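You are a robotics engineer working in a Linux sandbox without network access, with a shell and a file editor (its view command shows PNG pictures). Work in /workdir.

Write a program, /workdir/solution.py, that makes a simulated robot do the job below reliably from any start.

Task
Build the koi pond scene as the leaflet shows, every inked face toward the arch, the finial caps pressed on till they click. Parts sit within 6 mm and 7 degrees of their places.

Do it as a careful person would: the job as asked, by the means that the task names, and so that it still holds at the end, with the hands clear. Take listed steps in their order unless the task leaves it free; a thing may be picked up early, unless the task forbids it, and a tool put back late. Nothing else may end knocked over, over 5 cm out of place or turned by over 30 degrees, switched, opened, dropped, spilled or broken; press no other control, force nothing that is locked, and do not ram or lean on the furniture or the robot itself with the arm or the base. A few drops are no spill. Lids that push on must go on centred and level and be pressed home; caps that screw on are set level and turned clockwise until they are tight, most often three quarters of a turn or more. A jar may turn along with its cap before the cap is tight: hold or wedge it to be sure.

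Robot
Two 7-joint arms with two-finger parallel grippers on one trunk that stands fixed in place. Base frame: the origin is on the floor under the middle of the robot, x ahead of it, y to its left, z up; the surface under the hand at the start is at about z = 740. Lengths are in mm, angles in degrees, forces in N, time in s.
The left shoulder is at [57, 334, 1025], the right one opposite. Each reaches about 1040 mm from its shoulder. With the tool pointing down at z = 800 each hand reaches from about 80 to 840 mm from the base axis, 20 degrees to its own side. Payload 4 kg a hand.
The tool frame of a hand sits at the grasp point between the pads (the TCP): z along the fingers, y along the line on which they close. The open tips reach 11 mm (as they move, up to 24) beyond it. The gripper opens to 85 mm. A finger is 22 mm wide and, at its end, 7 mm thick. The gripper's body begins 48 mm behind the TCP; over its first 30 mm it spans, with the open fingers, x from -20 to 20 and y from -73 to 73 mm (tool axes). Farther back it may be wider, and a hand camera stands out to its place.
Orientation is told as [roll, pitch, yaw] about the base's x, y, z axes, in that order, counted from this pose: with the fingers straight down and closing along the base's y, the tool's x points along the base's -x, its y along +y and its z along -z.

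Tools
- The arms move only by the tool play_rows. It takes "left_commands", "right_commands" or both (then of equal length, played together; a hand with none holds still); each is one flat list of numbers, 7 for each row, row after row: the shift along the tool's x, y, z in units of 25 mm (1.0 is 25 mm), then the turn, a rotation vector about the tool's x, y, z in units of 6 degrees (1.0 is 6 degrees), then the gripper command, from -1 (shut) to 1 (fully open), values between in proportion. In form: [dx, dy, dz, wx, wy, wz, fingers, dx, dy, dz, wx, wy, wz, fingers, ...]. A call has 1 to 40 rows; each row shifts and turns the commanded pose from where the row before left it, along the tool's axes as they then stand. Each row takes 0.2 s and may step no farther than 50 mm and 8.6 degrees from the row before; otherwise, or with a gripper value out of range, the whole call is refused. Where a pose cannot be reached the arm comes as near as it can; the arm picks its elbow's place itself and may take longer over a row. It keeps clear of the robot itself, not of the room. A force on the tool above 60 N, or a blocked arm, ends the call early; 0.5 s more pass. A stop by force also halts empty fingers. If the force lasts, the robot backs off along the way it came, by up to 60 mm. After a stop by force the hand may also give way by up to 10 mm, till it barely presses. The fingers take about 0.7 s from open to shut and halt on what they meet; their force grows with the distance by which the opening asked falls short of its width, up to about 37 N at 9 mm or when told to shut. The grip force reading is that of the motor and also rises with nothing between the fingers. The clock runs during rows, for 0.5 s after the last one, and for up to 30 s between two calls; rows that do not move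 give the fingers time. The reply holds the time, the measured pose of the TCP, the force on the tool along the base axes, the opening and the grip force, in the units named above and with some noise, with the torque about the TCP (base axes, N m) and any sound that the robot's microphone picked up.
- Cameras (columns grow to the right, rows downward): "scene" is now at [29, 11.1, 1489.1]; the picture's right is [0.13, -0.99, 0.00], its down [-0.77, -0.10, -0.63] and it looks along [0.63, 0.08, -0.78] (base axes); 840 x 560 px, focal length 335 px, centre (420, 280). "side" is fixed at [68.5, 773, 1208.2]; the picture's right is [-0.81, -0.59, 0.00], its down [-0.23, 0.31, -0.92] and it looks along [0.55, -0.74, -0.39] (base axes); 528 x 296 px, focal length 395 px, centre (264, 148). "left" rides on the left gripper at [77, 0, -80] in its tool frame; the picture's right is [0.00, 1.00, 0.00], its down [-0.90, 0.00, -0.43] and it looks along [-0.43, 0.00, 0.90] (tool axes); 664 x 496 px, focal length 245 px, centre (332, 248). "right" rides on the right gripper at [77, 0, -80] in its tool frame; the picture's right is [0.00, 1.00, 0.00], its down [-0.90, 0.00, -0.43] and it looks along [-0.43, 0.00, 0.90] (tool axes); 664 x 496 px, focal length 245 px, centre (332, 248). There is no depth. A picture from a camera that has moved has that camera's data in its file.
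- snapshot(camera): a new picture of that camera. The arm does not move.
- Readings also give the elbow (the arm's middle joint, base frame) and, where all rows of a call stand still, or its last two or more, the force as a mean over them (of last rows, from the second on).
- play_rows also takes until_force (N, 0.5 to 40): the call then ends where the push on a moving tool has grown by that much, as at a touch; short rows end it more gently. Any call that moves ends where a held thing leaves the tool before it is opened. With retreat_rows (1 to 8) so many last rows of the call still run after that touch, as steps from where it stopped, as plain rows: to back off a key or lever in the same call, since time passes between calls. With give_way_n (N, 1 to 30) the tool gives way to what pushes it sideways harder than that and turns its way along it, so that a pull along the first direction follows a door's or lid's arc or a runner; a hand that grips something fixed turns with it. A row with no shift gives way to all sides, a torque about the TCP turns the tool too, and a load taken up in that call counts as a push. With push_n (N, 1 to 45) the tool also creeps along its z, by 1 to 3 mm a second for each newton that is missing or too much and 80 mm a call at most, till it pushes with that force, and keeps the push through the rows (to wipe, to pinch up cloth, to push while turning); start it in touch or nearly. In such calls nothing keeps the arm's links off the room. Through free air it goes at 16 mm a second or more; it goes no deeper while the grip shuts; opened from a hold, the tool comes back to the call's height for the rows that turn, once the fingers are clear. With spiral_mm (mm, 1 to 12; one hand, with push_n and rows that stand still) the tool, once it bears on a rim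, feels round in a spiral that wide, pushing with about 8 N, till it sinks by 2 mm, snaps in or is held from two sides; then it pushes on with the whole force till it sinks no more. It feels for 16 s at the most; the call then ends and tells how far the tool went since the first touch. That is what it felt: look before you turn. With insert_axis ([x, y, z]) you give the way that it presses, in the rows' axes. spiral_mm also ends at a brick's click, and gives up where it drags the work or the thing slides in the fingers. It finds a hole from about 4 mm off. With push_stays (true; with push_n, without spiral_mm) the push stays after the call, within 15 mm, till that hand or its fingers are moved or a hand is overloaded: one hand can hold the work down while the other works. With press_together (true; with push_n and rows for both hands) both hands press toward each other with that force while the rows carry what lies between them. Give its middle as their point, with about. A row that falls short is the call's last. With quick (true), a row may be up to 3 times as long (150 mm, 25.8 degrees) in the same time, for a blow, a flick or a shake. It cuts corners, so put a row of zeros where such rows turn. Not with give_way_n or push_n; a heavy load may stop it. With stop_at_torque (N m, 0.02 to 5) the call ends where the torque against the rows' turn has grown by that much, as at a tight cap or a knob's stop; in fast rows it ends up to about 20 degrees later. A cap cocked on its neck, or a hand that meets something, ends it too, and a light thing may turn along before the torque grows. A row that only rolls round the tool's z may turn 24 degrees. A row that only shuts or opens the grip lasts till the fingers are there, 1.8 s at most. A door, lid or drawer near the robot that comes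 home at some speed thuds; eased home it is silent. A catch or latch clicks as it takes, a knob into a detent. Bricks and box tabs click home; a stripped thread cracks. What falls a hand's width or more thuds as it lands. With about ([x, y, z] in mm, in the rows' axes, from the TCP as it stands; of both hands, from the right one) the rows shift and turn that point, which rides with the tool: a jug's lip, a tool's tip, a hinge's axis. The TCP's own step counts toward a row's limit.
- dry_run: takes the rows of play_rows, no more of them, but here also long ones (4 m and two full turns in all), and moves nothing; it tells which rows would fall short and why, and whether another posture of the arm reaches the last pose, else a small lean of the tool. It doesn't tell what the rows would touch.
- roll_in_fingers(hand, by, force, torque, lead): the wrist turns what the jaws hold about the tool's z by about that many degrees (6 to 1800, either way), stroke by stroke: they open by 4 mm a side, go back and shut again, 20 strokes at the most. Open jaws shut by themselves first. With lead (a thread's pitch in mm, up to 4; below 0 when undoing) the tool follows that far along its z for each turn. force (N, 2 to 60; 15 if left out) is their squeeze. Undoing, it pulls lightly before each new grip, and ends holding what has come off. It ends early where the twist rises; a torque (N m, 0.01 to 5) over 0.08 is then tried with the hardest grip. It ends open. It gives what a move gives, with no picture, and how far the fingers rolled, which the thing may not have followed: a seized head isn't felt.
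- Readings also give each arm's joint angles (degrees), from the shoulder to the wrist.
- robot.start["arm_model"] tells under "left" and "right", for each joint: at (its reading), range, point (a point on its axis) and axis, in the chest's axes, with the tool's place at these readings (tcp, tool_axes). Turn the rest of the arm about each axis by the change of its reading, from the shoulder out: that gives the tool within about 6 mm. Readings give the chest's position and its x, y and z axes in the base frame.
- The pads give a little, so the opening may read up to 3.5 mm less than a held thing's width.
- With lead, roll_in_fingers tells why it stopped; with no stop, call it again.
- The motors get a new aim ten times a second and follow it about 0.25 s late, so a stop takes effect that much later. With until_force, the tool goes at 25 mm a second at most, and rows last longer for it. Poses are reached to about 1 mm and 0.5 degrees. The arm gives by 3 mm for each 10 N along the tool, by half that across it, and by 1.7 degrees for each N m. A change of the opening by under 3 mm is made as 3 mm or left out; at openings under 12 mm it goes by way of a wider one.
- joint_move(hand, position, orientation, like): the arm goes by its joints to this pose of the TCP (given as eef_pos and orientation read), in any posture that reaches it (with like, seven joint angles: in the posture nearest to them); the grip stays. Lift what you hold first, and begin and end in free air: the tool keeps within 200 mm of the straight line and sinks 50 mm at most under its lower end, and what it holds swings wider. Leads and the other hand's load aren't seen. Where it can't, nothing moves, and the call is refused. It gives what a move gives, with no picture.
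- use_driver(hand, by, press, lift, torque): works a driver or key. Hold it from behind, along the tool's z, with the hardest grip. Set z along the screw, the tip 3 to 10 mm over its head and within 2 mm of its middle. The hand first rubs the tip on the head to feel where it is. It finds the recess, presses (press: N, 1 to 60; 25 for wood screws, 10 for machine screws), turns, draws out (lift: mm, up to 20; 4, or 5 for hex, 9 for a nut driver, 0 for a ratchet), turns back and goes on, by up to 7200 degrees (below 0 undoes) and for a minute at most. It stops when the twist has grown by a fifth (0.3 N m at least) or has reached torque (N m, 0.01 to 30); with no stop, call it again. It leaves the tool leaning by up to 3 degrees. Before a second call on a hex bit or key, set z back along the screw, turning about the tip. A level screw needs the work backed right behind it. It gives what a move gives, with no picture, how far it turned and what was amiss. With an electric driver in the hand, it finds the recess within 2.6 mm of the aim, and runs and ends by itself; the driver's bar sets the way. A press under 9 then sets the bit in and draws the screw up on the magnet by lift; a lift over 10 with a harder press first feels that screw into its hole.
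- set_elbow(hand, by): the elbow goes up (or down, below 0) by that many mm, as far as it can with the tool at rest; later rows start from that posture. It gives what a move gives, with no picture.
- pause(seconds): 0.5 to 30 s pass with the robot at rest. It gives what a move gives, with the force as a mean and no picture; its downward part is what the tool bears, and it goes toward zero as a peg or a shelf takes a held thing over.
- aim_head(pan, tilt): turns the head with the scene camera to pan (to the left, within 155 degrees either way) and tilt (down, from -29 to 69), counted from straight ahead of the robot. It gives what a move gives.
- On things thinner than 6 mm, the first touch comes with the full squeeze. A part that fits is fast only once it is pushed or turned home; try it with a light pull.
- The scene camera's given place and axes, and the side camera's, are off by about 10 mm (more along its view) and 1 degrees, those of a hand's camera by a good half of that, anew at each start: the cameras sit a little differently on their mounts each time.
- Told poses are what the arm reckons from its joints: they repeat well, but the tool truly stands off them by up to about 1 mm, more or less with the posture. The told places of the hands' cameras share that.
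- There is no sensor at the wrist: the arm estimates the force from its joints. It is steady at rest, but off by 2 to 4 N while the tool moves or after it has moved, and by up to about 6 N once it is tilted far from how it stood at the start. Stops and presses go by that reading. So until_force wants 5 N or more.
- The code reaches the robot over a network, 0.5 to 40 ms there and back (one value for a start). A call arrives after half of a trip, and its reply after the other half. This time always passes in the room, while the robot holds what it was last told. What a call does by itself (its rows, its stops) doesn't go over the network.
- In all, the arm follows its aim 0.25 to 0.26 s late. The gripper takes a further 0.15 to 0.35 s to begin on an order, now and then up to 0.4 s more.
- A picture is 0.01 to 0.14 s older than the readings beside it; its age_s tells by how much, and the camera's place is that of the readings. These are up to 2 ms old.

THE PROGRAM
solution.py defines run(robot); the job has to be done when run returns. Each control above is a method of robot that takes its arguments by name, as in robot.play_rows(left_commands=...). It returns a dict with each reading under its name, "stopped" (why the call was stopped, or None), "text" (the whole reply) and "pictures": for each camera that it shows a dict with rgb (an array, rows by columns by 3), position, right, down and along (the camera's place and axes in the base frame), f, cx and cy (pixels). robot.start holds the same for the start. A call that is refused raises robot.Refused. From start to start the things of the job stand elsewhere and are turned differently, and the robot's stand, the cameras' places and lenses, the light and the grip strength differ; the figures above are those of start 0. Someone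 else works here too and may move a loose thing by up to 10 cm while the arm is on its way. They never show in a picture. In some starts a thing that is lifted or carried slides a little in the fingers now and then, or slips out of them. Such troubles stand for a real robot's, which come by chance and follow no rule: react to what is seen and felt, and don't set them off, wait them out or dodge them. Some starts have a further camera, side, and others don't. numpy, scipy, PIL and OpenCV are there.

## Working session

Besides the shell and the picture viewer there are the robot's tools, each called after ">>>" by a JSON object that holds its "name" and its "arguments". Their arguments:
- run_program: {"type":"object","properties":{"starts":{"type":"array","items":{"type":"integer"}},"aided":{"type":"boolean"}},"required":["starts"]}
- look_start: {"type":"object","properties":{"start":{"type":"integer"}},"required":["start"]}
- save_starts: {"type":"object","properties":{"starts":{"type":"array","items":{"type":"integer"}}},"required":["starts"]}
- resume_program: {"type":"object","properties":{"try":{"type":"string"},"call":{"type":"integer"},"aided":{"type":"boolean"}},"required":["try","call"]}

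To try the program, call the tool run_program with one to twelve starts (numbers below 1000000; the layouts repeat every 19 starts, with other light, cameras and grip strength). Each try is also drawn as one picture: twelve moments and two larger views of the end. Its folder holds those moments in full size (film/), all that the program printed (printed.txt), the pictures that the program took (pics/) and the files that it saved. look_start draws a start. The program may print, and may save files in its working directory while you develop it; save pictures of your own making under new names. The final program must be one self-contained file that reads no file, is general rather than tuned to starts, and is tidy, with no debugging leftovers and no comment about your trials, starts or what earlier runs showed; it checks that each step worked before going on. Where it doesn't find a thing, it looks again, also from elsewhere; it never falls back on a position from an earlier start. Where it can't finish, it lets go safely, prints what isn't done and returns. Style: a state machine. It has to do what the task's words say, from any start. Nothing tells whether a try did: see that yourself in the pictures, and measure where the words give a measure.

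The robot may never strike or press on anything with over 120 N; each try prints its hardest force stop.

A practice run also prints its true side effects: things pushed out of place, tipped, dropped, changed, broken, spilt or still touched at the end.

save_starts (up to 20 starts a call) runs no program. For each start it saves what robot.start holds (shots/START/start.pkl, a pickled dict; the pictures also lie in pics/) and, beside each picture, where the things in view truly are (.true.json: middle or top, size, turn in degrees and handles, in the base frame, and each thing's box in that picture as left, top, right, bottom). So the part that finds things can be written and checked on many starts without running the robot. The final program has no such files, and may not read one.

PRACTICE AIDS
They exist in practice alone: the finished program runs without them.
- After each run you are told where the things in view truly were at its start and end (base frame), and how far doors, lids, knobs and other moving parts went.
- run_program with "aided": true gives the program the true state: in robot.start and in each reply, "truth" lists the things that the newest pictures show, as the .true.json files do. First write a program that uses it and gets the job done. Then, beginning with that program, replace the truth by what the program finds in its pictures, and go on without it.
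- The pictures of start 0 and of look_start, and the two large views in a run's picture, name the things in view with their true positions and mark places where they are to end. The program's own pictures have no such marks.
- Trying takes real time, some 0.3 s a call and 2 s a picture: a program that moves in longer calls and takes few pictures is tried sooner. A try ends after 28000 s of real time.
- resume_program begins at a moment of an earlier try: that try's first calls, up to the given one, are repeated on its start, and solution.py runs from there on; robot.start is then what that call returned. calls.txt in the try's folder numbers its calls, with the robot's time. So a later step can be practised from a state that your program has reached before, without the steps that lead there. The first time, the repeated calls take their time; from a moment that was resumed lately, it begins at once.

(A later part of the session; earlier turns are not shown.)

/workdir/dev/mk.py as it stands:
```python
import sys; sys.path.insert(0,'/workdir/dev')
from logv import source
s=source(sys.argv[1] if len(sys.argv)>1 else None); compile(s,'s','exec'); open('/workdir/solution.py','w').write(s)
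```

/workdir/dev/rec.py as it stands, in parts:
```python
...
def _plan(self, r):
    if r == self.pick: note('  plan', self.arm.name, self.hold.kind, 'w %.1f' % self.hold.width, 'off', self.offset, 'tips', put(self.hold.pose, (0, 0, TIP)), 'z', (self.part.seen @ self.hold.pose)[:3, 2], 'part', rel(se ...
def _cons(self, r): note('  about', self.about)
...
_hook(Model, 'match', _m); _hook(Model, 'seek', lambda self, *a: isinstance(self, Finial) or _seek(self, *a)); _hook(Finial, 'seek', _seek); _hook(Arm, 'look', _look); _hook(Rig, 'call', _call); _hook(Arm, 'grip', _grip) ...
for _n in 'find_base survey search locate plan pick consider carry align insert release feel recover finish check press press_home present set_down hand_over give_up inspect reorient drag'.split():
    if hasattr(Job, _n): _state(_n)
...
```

```bash
cd /workdir/dev; grep -n "LOCATE beam" -A60 ../tmp/f10_0/notes.txt | sed 's/ | ELBOW [a-z]*//g' | cut -c1-200 | grep -v "  look" | head -60
```

```text
441: 572  553.0 LOCATE beam  real 78
444- 585  566.4     seek beam 2 0.80 [-159.56  -11.69  -20.      0.      0.     20.  ] low 0.0 real 80
445- 585  566.4 PLAN beam  real 80
446- 585  566.4   plan right usual w 22.0 off 0 tips [0.   0.   4.41] z [ 0.06 -0.16 -0.98] part [-159.56  -11.69  -20.     -0.     -0.   -160.  ]
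447- 585  566.4 PICK beam  real 80
448- 588  566.4     no route right [-160.99   -7.78   68.05] slack 152
449- 591  571.5     set_elbow right {'by': 400} None [] F [0. 0. 0.] op 85.0 z 1089.0 q [ -52   66 -133   94   58  114  173]
450- 593  580.5     unrolled right
452- 597  584.0     match beam 1 0.80 [-159.56  -11.69  -20.      0.      0.     20.  ]
453- 598  587.5     play_rows right {} short [] F [0. 0. 0.] op 36.0 z 812.26 q [  64   85  101   75  -87  112 -175]
454- 599  588.2     play_rows right {'until_force': 12} short [] F [0. 0. 0.] op 36.0 z 807.78 q [  64   85  101   77  -88  112 -175]
455- 600  588.9     play_rows right {} short [] F [0. 0. 0.] op 36.0 z 807.61 q [  64   84  100   78  -88  111 -175]
456- 600  588.9 RECOVER beam the fingers met something at the beam  real 81
457: 600  588.9 LOCATE beam  real 81
458- 601  588.9     no route right [-148.8   -11.69  189.  ] slack 56
459- 602  588.9     no route right [-144.63  -11.69  159.29] slack 62
460- 603  588.9     no route right [-152.98  -11.69  218.7 ] slack 49
461- 606  593.2     set_elbow right {'by': 400} None [] F [0. 0. 0.] op 36.0 z 957.76 q [  65   67   97   66  -70  115 -174]
463- 612  600.2     set_elbow right {'by': 400} None [] F [0. 0. 0.] op 85.0 z 939.52 q [  48   22   27  104  -22   47 -135]
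465- 617  606.3     set_elbow right {'by': 400} None [] F [0. 0. 0.] op 85.0 z 909.26 q [ 114   65  102  119  -67   59 -171]
467- 622  607.3     no route right [-205.26   53.58  170.53] slack 122
468- 625  607.3     no route right [-194.67   38.45  146.89] slack 134
469- 628  607.3     no route right [-215.86   68.71  194.17] slack 108
470- 631  607.3     no route right [-217.55   71.13  157.89] slack 111
471- 634  607.3     no route right [-192.08   34.76  180.07] slack 129
472- 637  612.8     set_elbow right {'by': 400} None [] F [0. 0. 0.] op 85.0 z 1089.0 q [ 113   11  138  113  -24   50 -145]
473- 638  620.8     joint_move right {} None [] F [0. 0. 0.] op 85.0 z 1089.0 q [-33  12 -39  90  19  86  67]
475- 642  624.5     seek beam 4 0.80 [-159.56  -11.69  -20.      0.      0.     20.  ] low 0.0 real 84
476- 642  624.5 PLAN beam  real 84
477- 642  624.5   plan right usual w 22.0 off 0 tips [0.   0.   4.41] z [ 0.06 -0.16 -0.98] part [-159.56  -11.69  -20.     -0.     -0.   -160.  ]
478- 642  624.5 PICK beam  real 106
479- 645  624.5     no route right [-160.99   -7.78   68.05] slack 152
480- 649  634.6     unrolled right
482- 653  638.3     match beam 1 0.80 [-159.56  -11.69  -20.      0.      0.     20.  ]
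483- 654  641.8     play_rows right {} short [] F [0. 0. 0.] op 36.0 z 812.26 q [  64   85  101   75  -87  112 -175]
484- 655  642.5     play_rows right {'until_force': 12} short [] F [0. 0. 0.] op 36.0 z 807.78 q [  64   85  101   77  -88  112 -175]
485- 656  643.2     play_rows right {} short [] F [0. 0. 0.] op 36.0 z 807.6 q [  64   84  100   78  -88  111 -175]
486- 656  643.2 RECOVER beam the fingers met something at the beam  real 107
487: 656  643.2 LOCATE beam  real 107
488- 657  643.2     no route right [-148.8   -11.69  189.  ] slack 56
489- 658  643.2     no route right [-144.63  -11.69  159.29] slack 62
490- 659  643.2     no route right [-152.98  -11.69  218.7 ] slack 49
491- 662  647.5     set_elbow right {'by': 400} None [] F [0. 0. 0.] op 36.0 z 957.77 q [  65   67   97   66  -70  115 -174]
493- 668  654.5     set_elbow right {'by': 400} None [] F [0. 0. 0.] op 85.0 z 939.53 q [  48   22   27  104  -22   47 -135]
495- 673  660.6     set_elbow right {'by': 400} None [] F [0. 0. 0.] op 85.0 z 909.26 q [ 114   65  102  119  -67   59 -171]
497- 678  661.6     no route right [-205.26   53.58  170.53] slack 122
498- 681  661.6     no route right [-194.67   38.45  146.89] slack 134
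499- 684  661.6     no route right [-215.86   68.71  194.17] slack 108
500- 687  661.6     no route right [-217.55   71.13  157.89] slack 111
501- 690  661.6     no route right [-192.08   34.76  180.07] slack 129
502- 693  667.1     set_elbow right {'by': 400} None [] F [0. 0. 0.] op 85.0 z 1089.0 q [ 113   11  138  113  -24   50 -145]
503- 694  675.1     joint_move right {} None [] F [0. 0. 0.] op 85.0 z 1089.0 q [-33  12 -39  90  19  86  67]
505- 698  678.8     seek beam 4 0.80 [-159.56  -11.69  -20.      0.      0.     20.  ] low 0.0 real 110
506- 698  678.8 PLAN beam  real 110
507- 698  678.8   plan left usual w 22.0 off 0 tips [0.   0.   4.41] z [ 0.06 -0.16 -0.98] part [-159.56  -11.69  -20.      0.      0.     20.  ]
508- 698  678.8 PICK beam  real 131
510- 704  685.8     match beam 1 0.80 [-159.56  -11.69  -20.      0.      0.     20.  ]
511- 706  688.6     play_rows left {'until_force': 12} None [] F [0. 0. 0.] op 36.0 z 777.04 q [ 22  48 -20  91  15  35  23]
512- 707  689.5     grip left 0 22.0 0.0
513- 708  691.2 CONSIDER beam [ -83.55  -11.69 -113.51   -0.      0.     20.  ] real 132
```

```bash
cd /workdir/dev; sed -i "2s/.*/DROP={'left reed':[(150,30)],'sky':[(200,0),(130,35)],'white koi':[(90,25)],'yellow koi':[(30,25)],'red koi':[(220,25)],'green wave':[(60,25)],'left lily':[(40,25)],'right lily':[(70,25)],'pebbles':[(50,25)]}; SKIP=(13,14); MOST_FAILURES=8; BUDGET=52*60/" j9.py; sed -i "s/ inspect reorient drag'/ inspect reorient drag make_way'/; s/note('  plan', self.arm.name, self.hold.kind, /note('  plan', self.arm.name, self.hold.kind, self.hold.slant or '', /" rec.py; python mk.py j9.py
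```

```text
(no output)
```

>>> {"name": "run_program", "arguments": {"starts": [7]}}

```text
start 7: the program ran to its end; ended at 2518 s after 1854 calls; force stops 0; side effects: pond lily0 is still touched; picture: runs/030_start7/film.png
truly, at the start (base frame, mm): sky panel middle [700.0, 255.0, 822.0], turned -90.0 degrees; reed cutout middle [700.0, -174.0, 813.0], turned -90.0 degrees; reed cutout middle [700.0, -334.0, 813.0], turned -90.0 degrees; wave panel middle [640.0, 255.0, 794.0], turned -90.0 degrees; koi cutout middle [625.0, -335.0, 801.0], turned -90.0 degrees; koi cutout middle [625.0, -165.0, 801.0], turned -90.0 degrees; wave panel middle [580.0, 255.0, 786.0], turned -90.0 degrees; koi cutout middle [625.0, -249.0, 792.0], turned -90.0 degrees; koi cutout middle [550.0, -335.0, 792.0], turned -90.0 degrees; wave panel middle [520.0, 255.0, 778.0], turned -90.0 degrees; lily cutout middle [550.0, -170.0, 782.0], turned -90.0 degrees; lily cutout middle [550.0, -250.0, 782.0], turned -90.0 degrees; pebble panel middle [460.0, 255.0, 771.0], turned -90.0 degrees; arch post middle [700.0, -228.0, 829.0], turned -90.0 degrees; arch post middle [700.0, -282.0, 829.0], turned -90.0 degrees; arch beam middle [468.0, 0.0, 757.0], turned -90.0 degrees
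truly, at the end (base frame, mm): sky panel middle [688.0, 4.0, 825.0], turned -89.0 degrees; reed cutout middle [670.0, -55.0, 816.0], turned -89.0 degrees; reed cutout middle [668.0, 64.0, 816.0], turned -89.0 degrees; wave panel middle [650.0, 4.0, 797.0], turned -89.0 degrees; koi cutout middle [631.0, 36.0, 804.0], turned -89.0 degrees; koi cutout middle [591.0, -78.0, 770.0], turned 51.0 degrees; wave panel middle [612.0, 4.0, 790.0], turned -89.0 degrees; koi cutout middle [593.0, 53.0, 795.0], turned -89.0 degrees; koi cutout middle [486.0, -44.0, 750.0], turned -18.0 degrees; wave panel middle [575.0, 4.0, 782.0], turned -89.0 degrees; lily cutout middle [520.0, 252.0, 985.0], turned -64.0 degrees; lily cutout middle [555.0, 29.0, 785.0], turned -89.0 degrees; pebble panel middle [460.0, 255.0, 771.0], turned -90.0 degrees; arch post middle [700.0, -228.0, 829.0], turned -90.0 degrees; arch post middle [700.0, -282.0, 829.0], turned -90.0 degrees; arch beam middle [443.0, 1.0, 757.0], turned 90.0 degrees
Trouble: the left reed slipped out.
Trouble: the left reed cannot be held out.
Trouble: the sky slipped out.
Trouble: there is no way to the seat of the sky.
Trouble: the white koi slipped out.
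Trouble: the white koi slipped out.
Trouble: the fingers missed the white koi.
Trouble: the white koi slipped out.
Trouble: the teal wave does not go in.
Trouble: the yellow koi slipped out.
Trouble: the red koi slipped out.
Trouble: the fingers missed the red koi.
Trouble: the red koi slipped out.
Trouble: the green wave slipped out.
Trouble: the green wave does not go in.
Trouble: the green wave does not go in.
Trouble: the green wave does not go in.
Trouble: the left lily slipped out.
Trouble: the right lily slipped out.
Trouble: the right lily slipped out.
```

```bash
cd /workdir/dev; cat n.sh; cat ../runs/030_start7/notes.txt | grep -v "  look \|    match \|set_elbow" | sed 's/ | ELBOW [a-z]*//g; s/ None \[\]//; s/ q \[.*//' | cut -c1-170 | awk 'NR<=260'
```

```text
python nl.py "$@" | sed 's/ | plan \([a-z]*\) usual[^|]*|/ \1 |/; s/ | \(PLAN\|CONSIDER\|CARRY\|RELEASE\|CHECK\|PICK\)@[0-9]*//g; s/the commanded pose is now th[e]*//; s/\(no route [lr]\)[a-z]* \(\[[^]]*\]\) slack [-0-9]*\( | no route [lr][^|]*[0-9]\)*/\1 \2/g; s/ | INSERT@[0-9]*/ I/g; s/ | ALIGN@[0-9]*/ A/g; s/stopped in row \([0-9]*\) ([a-z]* hand)/row \1/' | cut -c1-900
   0    0.0 FIND_BASE   real 0
   2    4.8     joint_move left {} F [-0.8, 0.1, -1.3] op 85.3 z 1089.8
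   4    8.5     joint_move right {} F [0.5, -0.5, 0.6] op 85.3 z 1090.0
   8   11.8 SURVEY   real 7
  32   32.1     seek beam 1 0.74 [-147.4     0.14  -20.31    0.      0.      0.24] low -0.3 real 24
  32   32.1     seek cap 1 0.82 [-166.18 -227.17  -13.15  -75.8    64.83   75.8 ] low -2.9 real 24
  32   32.1     seek cap 1 0.80 [-183.84 -275.46  -10.61   13.97   89.21  -13.97] low -0.3 real 24
  76   76.6 LOCATE left reed  real 55
  80   80.5 PLAN left reed  real 58
  80   80.5   plan right usual  w 3.0 off 0 tips [ 0.  0. 58.] z [ 0.    0.42 -0.91] part [  84.55 -335.26   -3.      0.      0.     -0.11]
  80   80.5 PICK left reed  real 58
  84   87.8     play_rows right {'until_force': 12} F [-0.6, 1.2, 1.7] op 20.1 z 844.1
  85   89.1     grip right 0 2.7 24.0
  86   90.6 CONSIDER left reed  real 65
  86   90.6   about 0
  86   90.6 CARRY left reed [  27.44 -395.18   17.81    0.04    0.01   -0.16] real 65
  91  100.2 DROPPED left reed [  47. -137.   68.] op 0.0
  91  100.2 RECOVER left reed the left reed slipped out  real 75
  91  100.2 LOCATE left reed  real 75
 109  117.9     seek reed 4 0.68 [  47.03 -131.83  -14.51   -0.17   93.64    3.79] low -2.8 real 94
 109  117.9 PLAN left reed  real 94
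 109  117.9 MAKE_WAY left reed  real 96
 109  117.9 DRAG left reed  real 96
 109  117.9   plan drag right [ 116.7  -123.75  -16.49] [ 0.  0. -1.] [ 0. 55.]
 113  140.5     grip right 0 0.0 23.6
 114  142.6     play_rows right {'until_force': 5} stopped in row 8 (right hand): the force on the tool changed by as much as was asked; the  [] F [0.7, -1.3, 3.4] op 0.0
 115  145.9     play_rows right {'push_n': 5} F [-0.8, -3.0, 5.5] op 0.0 z 772.2
 116  147.6 LOCATE left reed  real 121
 122  153.5     no route right [  48.75 -139.87  170.51] slack 111
 123  153.5     no route right [  59.35 -124.74  146.87] slack 105
 126  153.5     no route right [  38.16 -155.    194.15] slack 115
 140  169.4     seek reed 4 0.64 [  49.99 -133.85  -17.66   -5.27   90.82    3.09] low -1.0 real 142
 140  169.4 PLAN left reed  real 142
 140  169.4   plan right edges  w 34.1 off 6.5 tips [-0.41  0.27 72.81] z [-0.01 -0.02 -1.  ] part [  49.99 -133.85  -17.66   -5.27   90.82    3.09]
 140  169.4 PICK left reed  real 143
 147  186.6     play_rows right {'until_force': 6} stopped in row 10 (right hand): the force on the tool changed by as much as was asked; the [] F [-1.6, -0.6, 4.9] op 51
 149  188.8     grip right 0 34.3 28.8
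 150  190.7 CONSIDER left reed [  -6.93 -187.69    5.79   -4.77   90.56    2.49] real 158
 150  190.7   about None
 150  190.7 PRESENT left reed  real 158
 154  202.0     play_rows right {} stopped in row 7 (right hand): the arm was blocked (upper arm on something outside); the c [] F [-1.4, 0.8, 3.8] op 34.3 z 939.6
 155  203.3 RECOVER left reed the left reed cannot be held out  real 171
 155  203.3 REORIENT left reed  real 171
 162  211.7   FOLLOW False [613.22   3.97 768.67   0.64]
 162  211.7 CONSIDER left reed  real 179
 162  211.7   about None
 162  211.7 PRESENT left reed  real 179
 170  221.0     no route left [-16.12  95.5  284.86] slack 58
 173  221.0     no route left [-27.95  69.91 274.6 ] slack 70
 176  221.0     no route left [ -4.3  121.09 295.12] slack 44
 179  221.0     no route left [-12.12 104.16 269.49] slack 60
 182  221.0     no route left [-20.99  84.97 298.75] slack 54
 184  231.1     unrolled left
 192  237.9     seek reed 2 0.70 [-92.13  -5.08 170.44  27.14  39.39  83.85] low 176.6 real 208
 192  237.9   gauge slide [-2.28 -5.5  -2.31 -3.01 -0.45  3.07] at [-149.13  -65.08  170.44   27.14   39.39   83.85]
 192  237.9 HAND_OVER left reed  real 208
 195  246.1     grip left 23.000000000000007 23.1 0.1
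 196  249.2     play_rows left {'until_force': 8} F [0.6, 1.3, 0.1] op 23.1 z 1031.2
 197  250.5     grip left 0 2.7 23.8
 198  252.5     grip right 46.3 46.9 0.0
 201  257.7 CONSIDER left reed  real 223
 201  257.7   about 0
 201  257.7 CARRY left reed [-147.22  -65.57  173.57   27.18   39.81   83.59] real 223
 204  262.4 ALIGN left reed [ 1.22 -1.18 29.71 -0.14  0.28 -0.04] real 227
 211  269.4   gauge slide [ 0.   -0.31 -3.2  -0.4  -0.    0.  ] at [ 1.65 -1.91 26.82 -0.55  0.28 -0.09]
 211  269.4 INSERT left reed [ 1.65 -1.91 26.82 -0.55  0.28 -0.09] real 234
 215  274.2     play_rows left {'until_force': 6} F [0.9, 1.9, 1.2] op 2.7 z 890.6
 217  275.2   gauge slide [ 0.   -0.15 -4.14 -0.36 -0.    0.  ] at [ 0.57  0.05  0.2  -0.02 -0.22  0.3 ]
 217  275.2 RELEASE left reed [ 0.57  0.05  0.2  -0.02 -0.22  0.3 ] real 240
 218  276.6     grip left 12.2 11.9 0.0
 219  277.9 CHECK left reed  real 242
 221  278.9 LOCATE right reed  real 243
 225  282.0 PLAN right reed  real 247
 225  282.0   plan right usual  w 3.0 off 0 tips [ 0.  0. 62.] z [ 0.    0.07 -1.  ] part [  84.12 -179.21   -3.      0.      0.     -0.67]
 225  282.0 PICK right reed  real 247
 230  289.6     play_rows right {'until_force': 12} F [0.0, -1.5, 0.9] op 20.1 z 850.9
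 231  290.9     grip right 0 2.7 24.2
 232  292.2 CONSIDER right reed [  27.55 -117.45   19.3    -0.04   -0.24   -0.5 ] real 255
 232  292.2   about 0
 232  292.2 CARRY right reed [  27.55 -117.45   19.3    -0.04   -0.24   -0.5 ] real 255
 239  301.3 ALIGN right reed [ 0.58  0.35 28.1   0.07 -0.23  0.  ] real 265
 246  308.8   gauge slide [-0.   -0.71  0.45  0.12  0.    0.  ] at [ 0.36 -0.23 28.2   0.16 -0.1   0.  ]
 246  308.8 INSERT right reed [ 0.36 -0.23 28.2   0.16 -0.1   0.  ] real 274
 248  312.3     play_rows right {'until_force': 6} F [-0.8, -3.0, 4.8] op 2.7 z 854.0
 250  313.3   gauge slide [-0.   -0.7  -2.06  0.01  0.    0.  ] at [ 0.49  0.2  -2.1   0.05 -0.1  -0.  ]
 250  313.3 RELEASE right reed [ 0.49  0.2  -2.1   0.05 -0.1  -0.  ] real 280
 251  314.7     grip right 12.2 11.9 0.1
 252  316.0 CHECK right reed  real 282
 254  317.1 LOCATE sky  real 283
 259  322.0 PLAN sky  real 287
 259  322.0   plan left usual  w 3.0 off 0 tips [ 0.  8. 98.] z [ 0.   -0.34 -0.94] part [ 89.48 250.51  -3.     0.     0.    -0.58]
 259  322.0 PICK sky  real 287
 264  329.7     play_rows left {'until_force': 12} F [0.0, 1.2, 0.5] op 19.7 z 885.9
 265  331.2     grip left 0 2.7 23.8
 267  333.6 CONSIDER sky [ 23.64 249.76  19.66   0.17  -4.51  -0.44] real 298
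 267  333.6   about 0
 267  333.6 CARRY sky [ 23.64 249.76  19.66   0.17  -4.51  -0.44] real 298
 274  344.3 DROPPED sky [ 96. 194.  34.] op 0.0
 274  344.3 RECOVER sky the sky slipped out  real 311
 274  344.3 LOCATE sky  real 311
 290  357.0     no route left [ 40.39 147.95 170.63] slack 125
 293  357.0     no route left [ 50.98 132.82 146.99] slack 120
 298  361.8     seek sky 4 0.44 [ 215.35   84.25   62.22   23.01 -106.11  106.  ] low 8.6 real 332
 298  361.8     seek sky 4 0.31 [194.42  79.95  84.35  58.76 -99.68  98.56] low 41.0 real 340
 298  361.8 SEARCH sky  real 340
 316  392.0     seek sky 4 0.38 [  86.23   -2.66   31.27  -86.95   11.84 -116.31] low 11.3 real 365
 316  392.0     seek sky 4 0.33 [329.13  77.46  59.62  60.06 -79.74  66.41] low 64.2 real 373
 331  418.9     no route left [  0.24 288.09 170.56] slack 177
 334  418.9     no route left [ 10.83 272.96 146.91] slack 175
 337  418.9     no route left [-10.35 303.22 194.2 ] slack 176
 340  418.9     no route left [-12.05 305.65 157.91] slack 216
 343  418.9     no route left [ 13.42 269.27 180.09] slack 134
 347  429.8     unrolled left
 352  435.7     seek sky 4 0.67 [154.51 165.65 -18.11  15.58 -70.07  10.58] low -9.8 real 407
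 352  435.7 PLAN sky  real 409
 352  435.7   plan left faces 28 w 3.0 off 0 tips [ -0.     4.68 108.4 ] z [ 0.94  0.07 -0.33] part [153.12 166.42 -16.9   15.97 -69.88  11.19]
 352  435.7 PICK sky  real 443
 355  481.6     joint_move left {} F [-1.5, 2.8, -0.6] op 85.3 z 1088.0
 359  489.4     play_rows left {'until_force': 12} F [-1.4, 0.9, 0.6] op 29.9 z 799.0
 360  490.9     grip left 0 10.5 28.8
 361  495.4 CONSIDER sky [ 48.14 165.73  15.86  16.35 -42.55   8.31] real 470
 361  495.4   about 0
 361  495.4 CARRY sky [ 48.14 165.73  15.86  16.35 -42.55   8.31] real 470
 365  500.3 DROPPED sky [115. 110.  54.] op 2.7
 366  501.2 RECOVER sky there is no way to the seat of the sky [ 47.84 164.7   72.46  16.4  -42.43   8.39] real 476
 366  501.2 REORIENT sky [ 47.84 164.7   72.46  16.4  -42.43   8.39] real 476
 373  510.5   FOLLOW False [613.58   3.94 768.32   0.63]
 373  510.5 CONSIDER sky [-79.21 277.07 165.83  16.43 -42.41   8.4 ] real 485
 373  510.5   about 0
 373  510.5 CARRY sky [-79.21 277.07 165.83  16.43 -42.41   8.4 ] real 485
 378  514.2     no route left [ 76.    10.89 159.08] slack 48
 380  528.8     unrolled left
 384  542.2 ALIGN sky [ 8.68 -0.62 27.72  0.09 -4.17 -0.12] real 521
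 390  547.7   gauge slide [ 0.   -4.26 -2.73 -1.51 -0.   -0.  ] at [ 9.23 -4.68 24.43 -1.39 -4.16 -0.2 ]
 390  547.7 INSERT sky [ 9.23 -4.68 24.43 -1.39 -4.16 -0.2 ] real 527
 393  552.5     play_rows left {'until_force': 6} F [-1.3, 1.0, 0.6] op 2.7 z 904.1
 395  553.5   gauge slide [-0.   -4.48 -2.85 -1.63 -0.   -0.  ] at [ 0.74 -0.62  1.45 -0.07  0.09  0.12]
 395  553.5 RELEASE sky [ 0.74 -0.62  1.45 -0.07  0.09  0.12] real 534
 396  555.4     grip left 12.500000000000039 12.9 0.0
 397  556.7 CHECK sky  real 537
 399  557.7 LOCATE blue wave  real 539
 406  567.8 PLAN blue wave  real 546
 406  567.8   plan left usual  w 3.0 off 0 tips [ 0. 75. 35.] z [ 0.   -0.87 -0.5 ] part [ 29.27 251.25  -3.     0.     0.    -0.59]
 406  567.8 PICK blue wave  real 546
 409  567.8     no route left [ 30.25 347.03  66.  ] slack 84
 414  572.8     no route left [ 30.25 347.03  66.  ] slack 84
 418  585.0     unrolled left
 423  595.2     play_rows left {'until_force': 12} F [-0.8, 1.7, 1.5] op 19.7 z 811.5
 424  596.5     grip left 0 2.7 23.4
 425  597.8 CONSIDER blue wave [ -9.38 252.69  16.57   0.27   0.07  -0.56] real 568
 425  597.8   about 0
 425  597.8 CARRY blue wave [ -9.38 252.69  16.57   0.27   0.07  -0.56] real 568
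 430  607.4 ALIGN blue wave [-0.7   0.58 26.21  0.29  0.07 -0.16] real 579
 436  612.9   gauge slide [ 0.   -0.81  1.14 -0.15  0.   -0.  ] at [-0.72 -0.16 27.35  0.14  0.09 -0.21]
 436  612.9 INSERT blue wave [-0.72 -0.16 27.35  0.14  0.09 -0.21] real 586
 438  616.6     play_rows left {'until_force': 6} F [-0.9, 1.8, 1.6] op 2.7 z 814.6
 440  617.6   gauge slide [ 0.   -0.76  0.87 -0.12 -0.   -0.  ] at [ 0.59  0.06  0.36 -0.24  0.14  0.31]
 440  617.6 RELEASE blue wave [ 0.59  0.06  0.36 -0.24  0.14  0.31] real 592
 441  619.1     grip left 12.2 11.9 0.1
 442  620.5 CHECK blue wave  real 595
 444  621.5 LOCATE orange koi  real 596
 448  624.9 PLAN orange koi  real 600
 448  624.9   plan right usual  w 3.0 off 0 tips [ 0.  0. 66.] z [-0.    0.21 -0.98] part [   8.54 -338.77   -3.      0.      0.     -0.55]
 448  624.9 PICK orange koi  real 600
 452  631.4     play_rows right {'until_force': 12} F [1.4, 0.4, 3.1] op 19.7 z 854.0
 453  632.9     grip right 0 2.7 24.1
 454  634.2 CONSIDER orange koi [  -9.04 -371.09   20.43    0.13   -0.26   -0.51] real 608
 454  634.2   about 0
 454  634.2 CARRY orange koi [  -9.04 -371.09   20.43    0.13   -0.26   -0.51] real 608
 463  651.7 ALIGN orange koi [ 0.36 -0.24 27.44  0.06  0.07  0.05] real 633
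 473  662.9   gauge slide [ 0.    0.58 -0.5  -0.18 -0.   -0.  ] at [ 0.46  0.2  27.21 -0.02 -0.01  0.02]
 473  662.9 INSERT orange koi [ 0.46  0.2  27.21 -0.02 -0.01  0.02] real 646
 475  666.4     play_rows right {'until_force': 6} F [-0.3, -0.4, 1.4] op 2.7 z 859.2
 477  667.4   gauge slide [ 0.    0.71 -0.96 -0.2  -0.   -0.  ] at [-0.12  0.25  0.95 -0.04 -0.01  0.02]
 477  667.4 RELEASE orange koi [-0.12  0.25  0.95 -0.04 -0.01  0.02] real 651
 478  668.9     grip right 12.2 11.9 0.0
 479  670.2 CHECK orange koi  real 653
 481  671.2 LOCATE white koi  real 654
 488  680.5 PLAN white koi  real 661
 488  680.5   plan right usual  w 3.0 off 0 tips [ 0.  0. 66.] z [-0.    0.07 -1.  ] part [  10.28 -168.56   -3.      0.      0.     -0.44]
 488  680.5 PICK white koi  real 661
 492  686.3     play_rows right {'until_force': 12} F [-1.0, 0.7, 1.2] op 20.4 z 854.4
 493  687.8     grip right 0 2.7 24.6
 494  689.1 CONSIDER white koi [  -9.1  -137.03   18.39   -0.05   -0.24   -0.15] real 667
 494  689.1   about 0
 494  689.1 CARRY white koi [  -9.1  -137.03   18.39   -0.05   -0.24   -0.15] real 667
 498  694.6 DROPPED white koi [ 16. -87.  33.] op 0.0
 498  694.6 RECOVER white koi the white koi slipped out  real 674
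 498  694.6 LOCATE white koi  real 674
 517  715.9     seek white koi 4 0.87 [ -4.18 -86.79   1.95  -0.35 -89.58   0.86] low 20.3 real 700
 517  715.9 PLAN white koi  real 700
 517  715.9   plan left edges  w 27.4 off 0 tips [ 0.98 -8.71 40.56] z [-0. -0. -1.] part [ -4.05 -86.74   1.5    0.36 -90.     0.36]
 517  715.9 PICK white koi  real 708
 525  746.6     play_rows left {'until_force': 6} F [-2.2, 1.4, 6.2] op 45.6 z 790.3
 527  749.4     grip left 0 26.5 28.7
 528  751.3 CONSIDER white koi [-22.64 -56.53  22.25  -0.06 -90.03  -0.3 ] real 731
 528  751.3   about None
 528  751.3 PRESENT white koi  real 731
 533  758.9     no route right [-16.7  -96.86 222.51] slack 73
 536  758.9     no route right [-28.43 -71.22 212.25] slack 85
 539  758.9     no route right [  -4.97 -122.5   232.77] slack 60
 542  758.9     no route right [ -12.73 -105.54  207.14] slack 70
 545  758.9     no route right [-21.52 -86.32 236.4 ] slack 74
 547  769.8     unrolled right
 555  778.3     seek white koi 2 0.74 [-46.93   0.46 115.52  -9.24 -23.05  86.08] low 120.4 real 770
 555  778.3   gauge slide [ 0.74 -5.17  1.49 -6.05  0.77  0.13] at [-65.93  32.46 115.52  -9.24 -23.05  86.08]
 555  778.3 HAND_OVER white koi  real 770
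 557  786.2     play_rows right {} stopped in row 5 (left hand): the held thing left the tool; the commanded pose is now the  ['heard: thud'] F [-1.3, -2.3, 2.6] op 23.1 
 557  786.2 RECOVER white koi the white koi slipped out  real 778
 557  786.2 LOCATE white koi  real 778
 562  790.1     no route right [-47.63  -4.2  189.  ] slack 10
 565  790.1     no route right [-72.51  -4.2  188.76] slack 62
 568  790.1     no route right [-64.24  -4.2  159.92] slack 64
 569  790.1     no route right [-80.78  -4.2  217.6 ] slack 57
 572  790.1     no route right [-43.46  -4.2  159.29] slack 15
 574  800.4     unrolled right
 591  815.5     seek white koi 4 0.84 [-78.07  14.77   1.53  46.36  80.81 -44.59] low 19.4 real 816
 591  815.5 PLAN white koi  real 817
 591  815.5   plan left edges  w 27.4 off 0 tips [-0.98 -8.71 40.56] z [-0.  0. -1.] part [-78.14  14.42   1.5   45.26  81.5  -45.26]
 591  815.5 PICK white koi  real 823
 596  845.0     grip left 44.416180223831034 44.9 0.2
 600  850.1     play_rows left {'until_force': 6} stopped in row 9 (left hand): the force on the tool changed by as much as was asked; the c [] F [-0.7, 0.9, 1.4] op 44.9
 602  852.8     grip left 0 0.0 18.6
 603  854.7     grip left 44.416180223831034 44.9 0.1
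 604  856.0 RECOVER white koi the fingers missed the white koi  real 862
 604  856.0 REORIENT white koi  real 862
 610  864.9   FOLLOW False [613.36   3.98 768.34   0.59]
 610  864.9 LOCATE white koi  real 871
 626  877.9     seek white koi 4 0.85 [-90.2    6.03   2.38  44.76  81.88 -40.21] low 18.7 real 898
 626  877.9 PLAN white koi  real 898
 626  877.9   plan left edges  w 27.4 off 0 tips [-0.98 -8.71 40.56] z [-0.  0. -1.] part [-89.93   6.1    1.5   42.55  82.51 -42.55]
 626  877.9 PICK white koi  real 904
 634  910.0     play_rows left {'until_force': 6} F [-2.3, 1.2, 5.2] op 45.2 z 790.4
 636  912.6     grip left 0 26.9 29.2
 637  915.2 CONSIDER white koi  real 945
 637  915.2   about None
 637  915.2 PRESENT white koi  real 945
 642  920.3     no route right [-14.6  -96.87 223.72] slack 68
 645  920.3     no route right [-26.63 -71.38 213.46] slack 81
 648  920.3     no route right [  -2.57 -122.37  233.98] slack 55
 651  920.3     no route right [ -10.52 -105.51  208.35] slack 65
 654  920.3     no route right [-19.54 -86.38 237.61] slack 69
 656  930.8     unrolled right
 664  939.1     seek white koi 2 0.66 [-74.59  -0.28 116.42  -9.54  24.72 -87.17] low 121.2 real 989
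 664  939.1   gauge slide [-0.9  -6.57  1.18 -6.87 -0.15 -0.13] at [-93.59  31.72 116.42  -9.54  24.72 -87.17]
 664  939.1 HAND_OVER white koi  real 989
 667  939.1     no route right [-31.8  -25.94 263.94] slack 41
 669  950.5     play_rows right {} stopped in row 9 (left hand): the held thing left the tool; the commanded pose is now the  ['heard: thud'] F [0.2, 0.0, 2.9] op 84.7 z 
 669  950.5 RECOVER white koi the white koi slipped out  real 1004
 669  950.5 LOCATE teal wave  real 1004
 674  957.8 PLAN teal wave  real 1010
 674  957.8   plan left usual  w 3.0 off 0 tips [ 0. 70. 28.] z [ 0.   -0.81 -0.59] part [-30.35 251.56  -3.     0.     0.    -0.54]
 674  957.8 PICK teal wave  real 1010
 678  964.8     play_rows left {'until_force': 12} F [0.0, 2.8, 1.4] op 20.1 z 807.9
 679  966.3     grip left 0 2.7 24.0
 680  967.6 CONSIDER teal wave  real 1019
 680  967.6   about 0
 680  967.6 CARRY teal wave [-31.   251.82  19.43   0.15  -0.03  -0.88] real 1019
 684  975.4 ALIGN teal wave [-0.34 -0.53 28.29 -0.25  0.3  -0.06] real 1031
 690  980.7   gauge slide [-0.    0.2  -0.47  0.07  0.   -0.  ] at [-0.49 -0.34 28.37 -0.09  0.26 -0.12]
```

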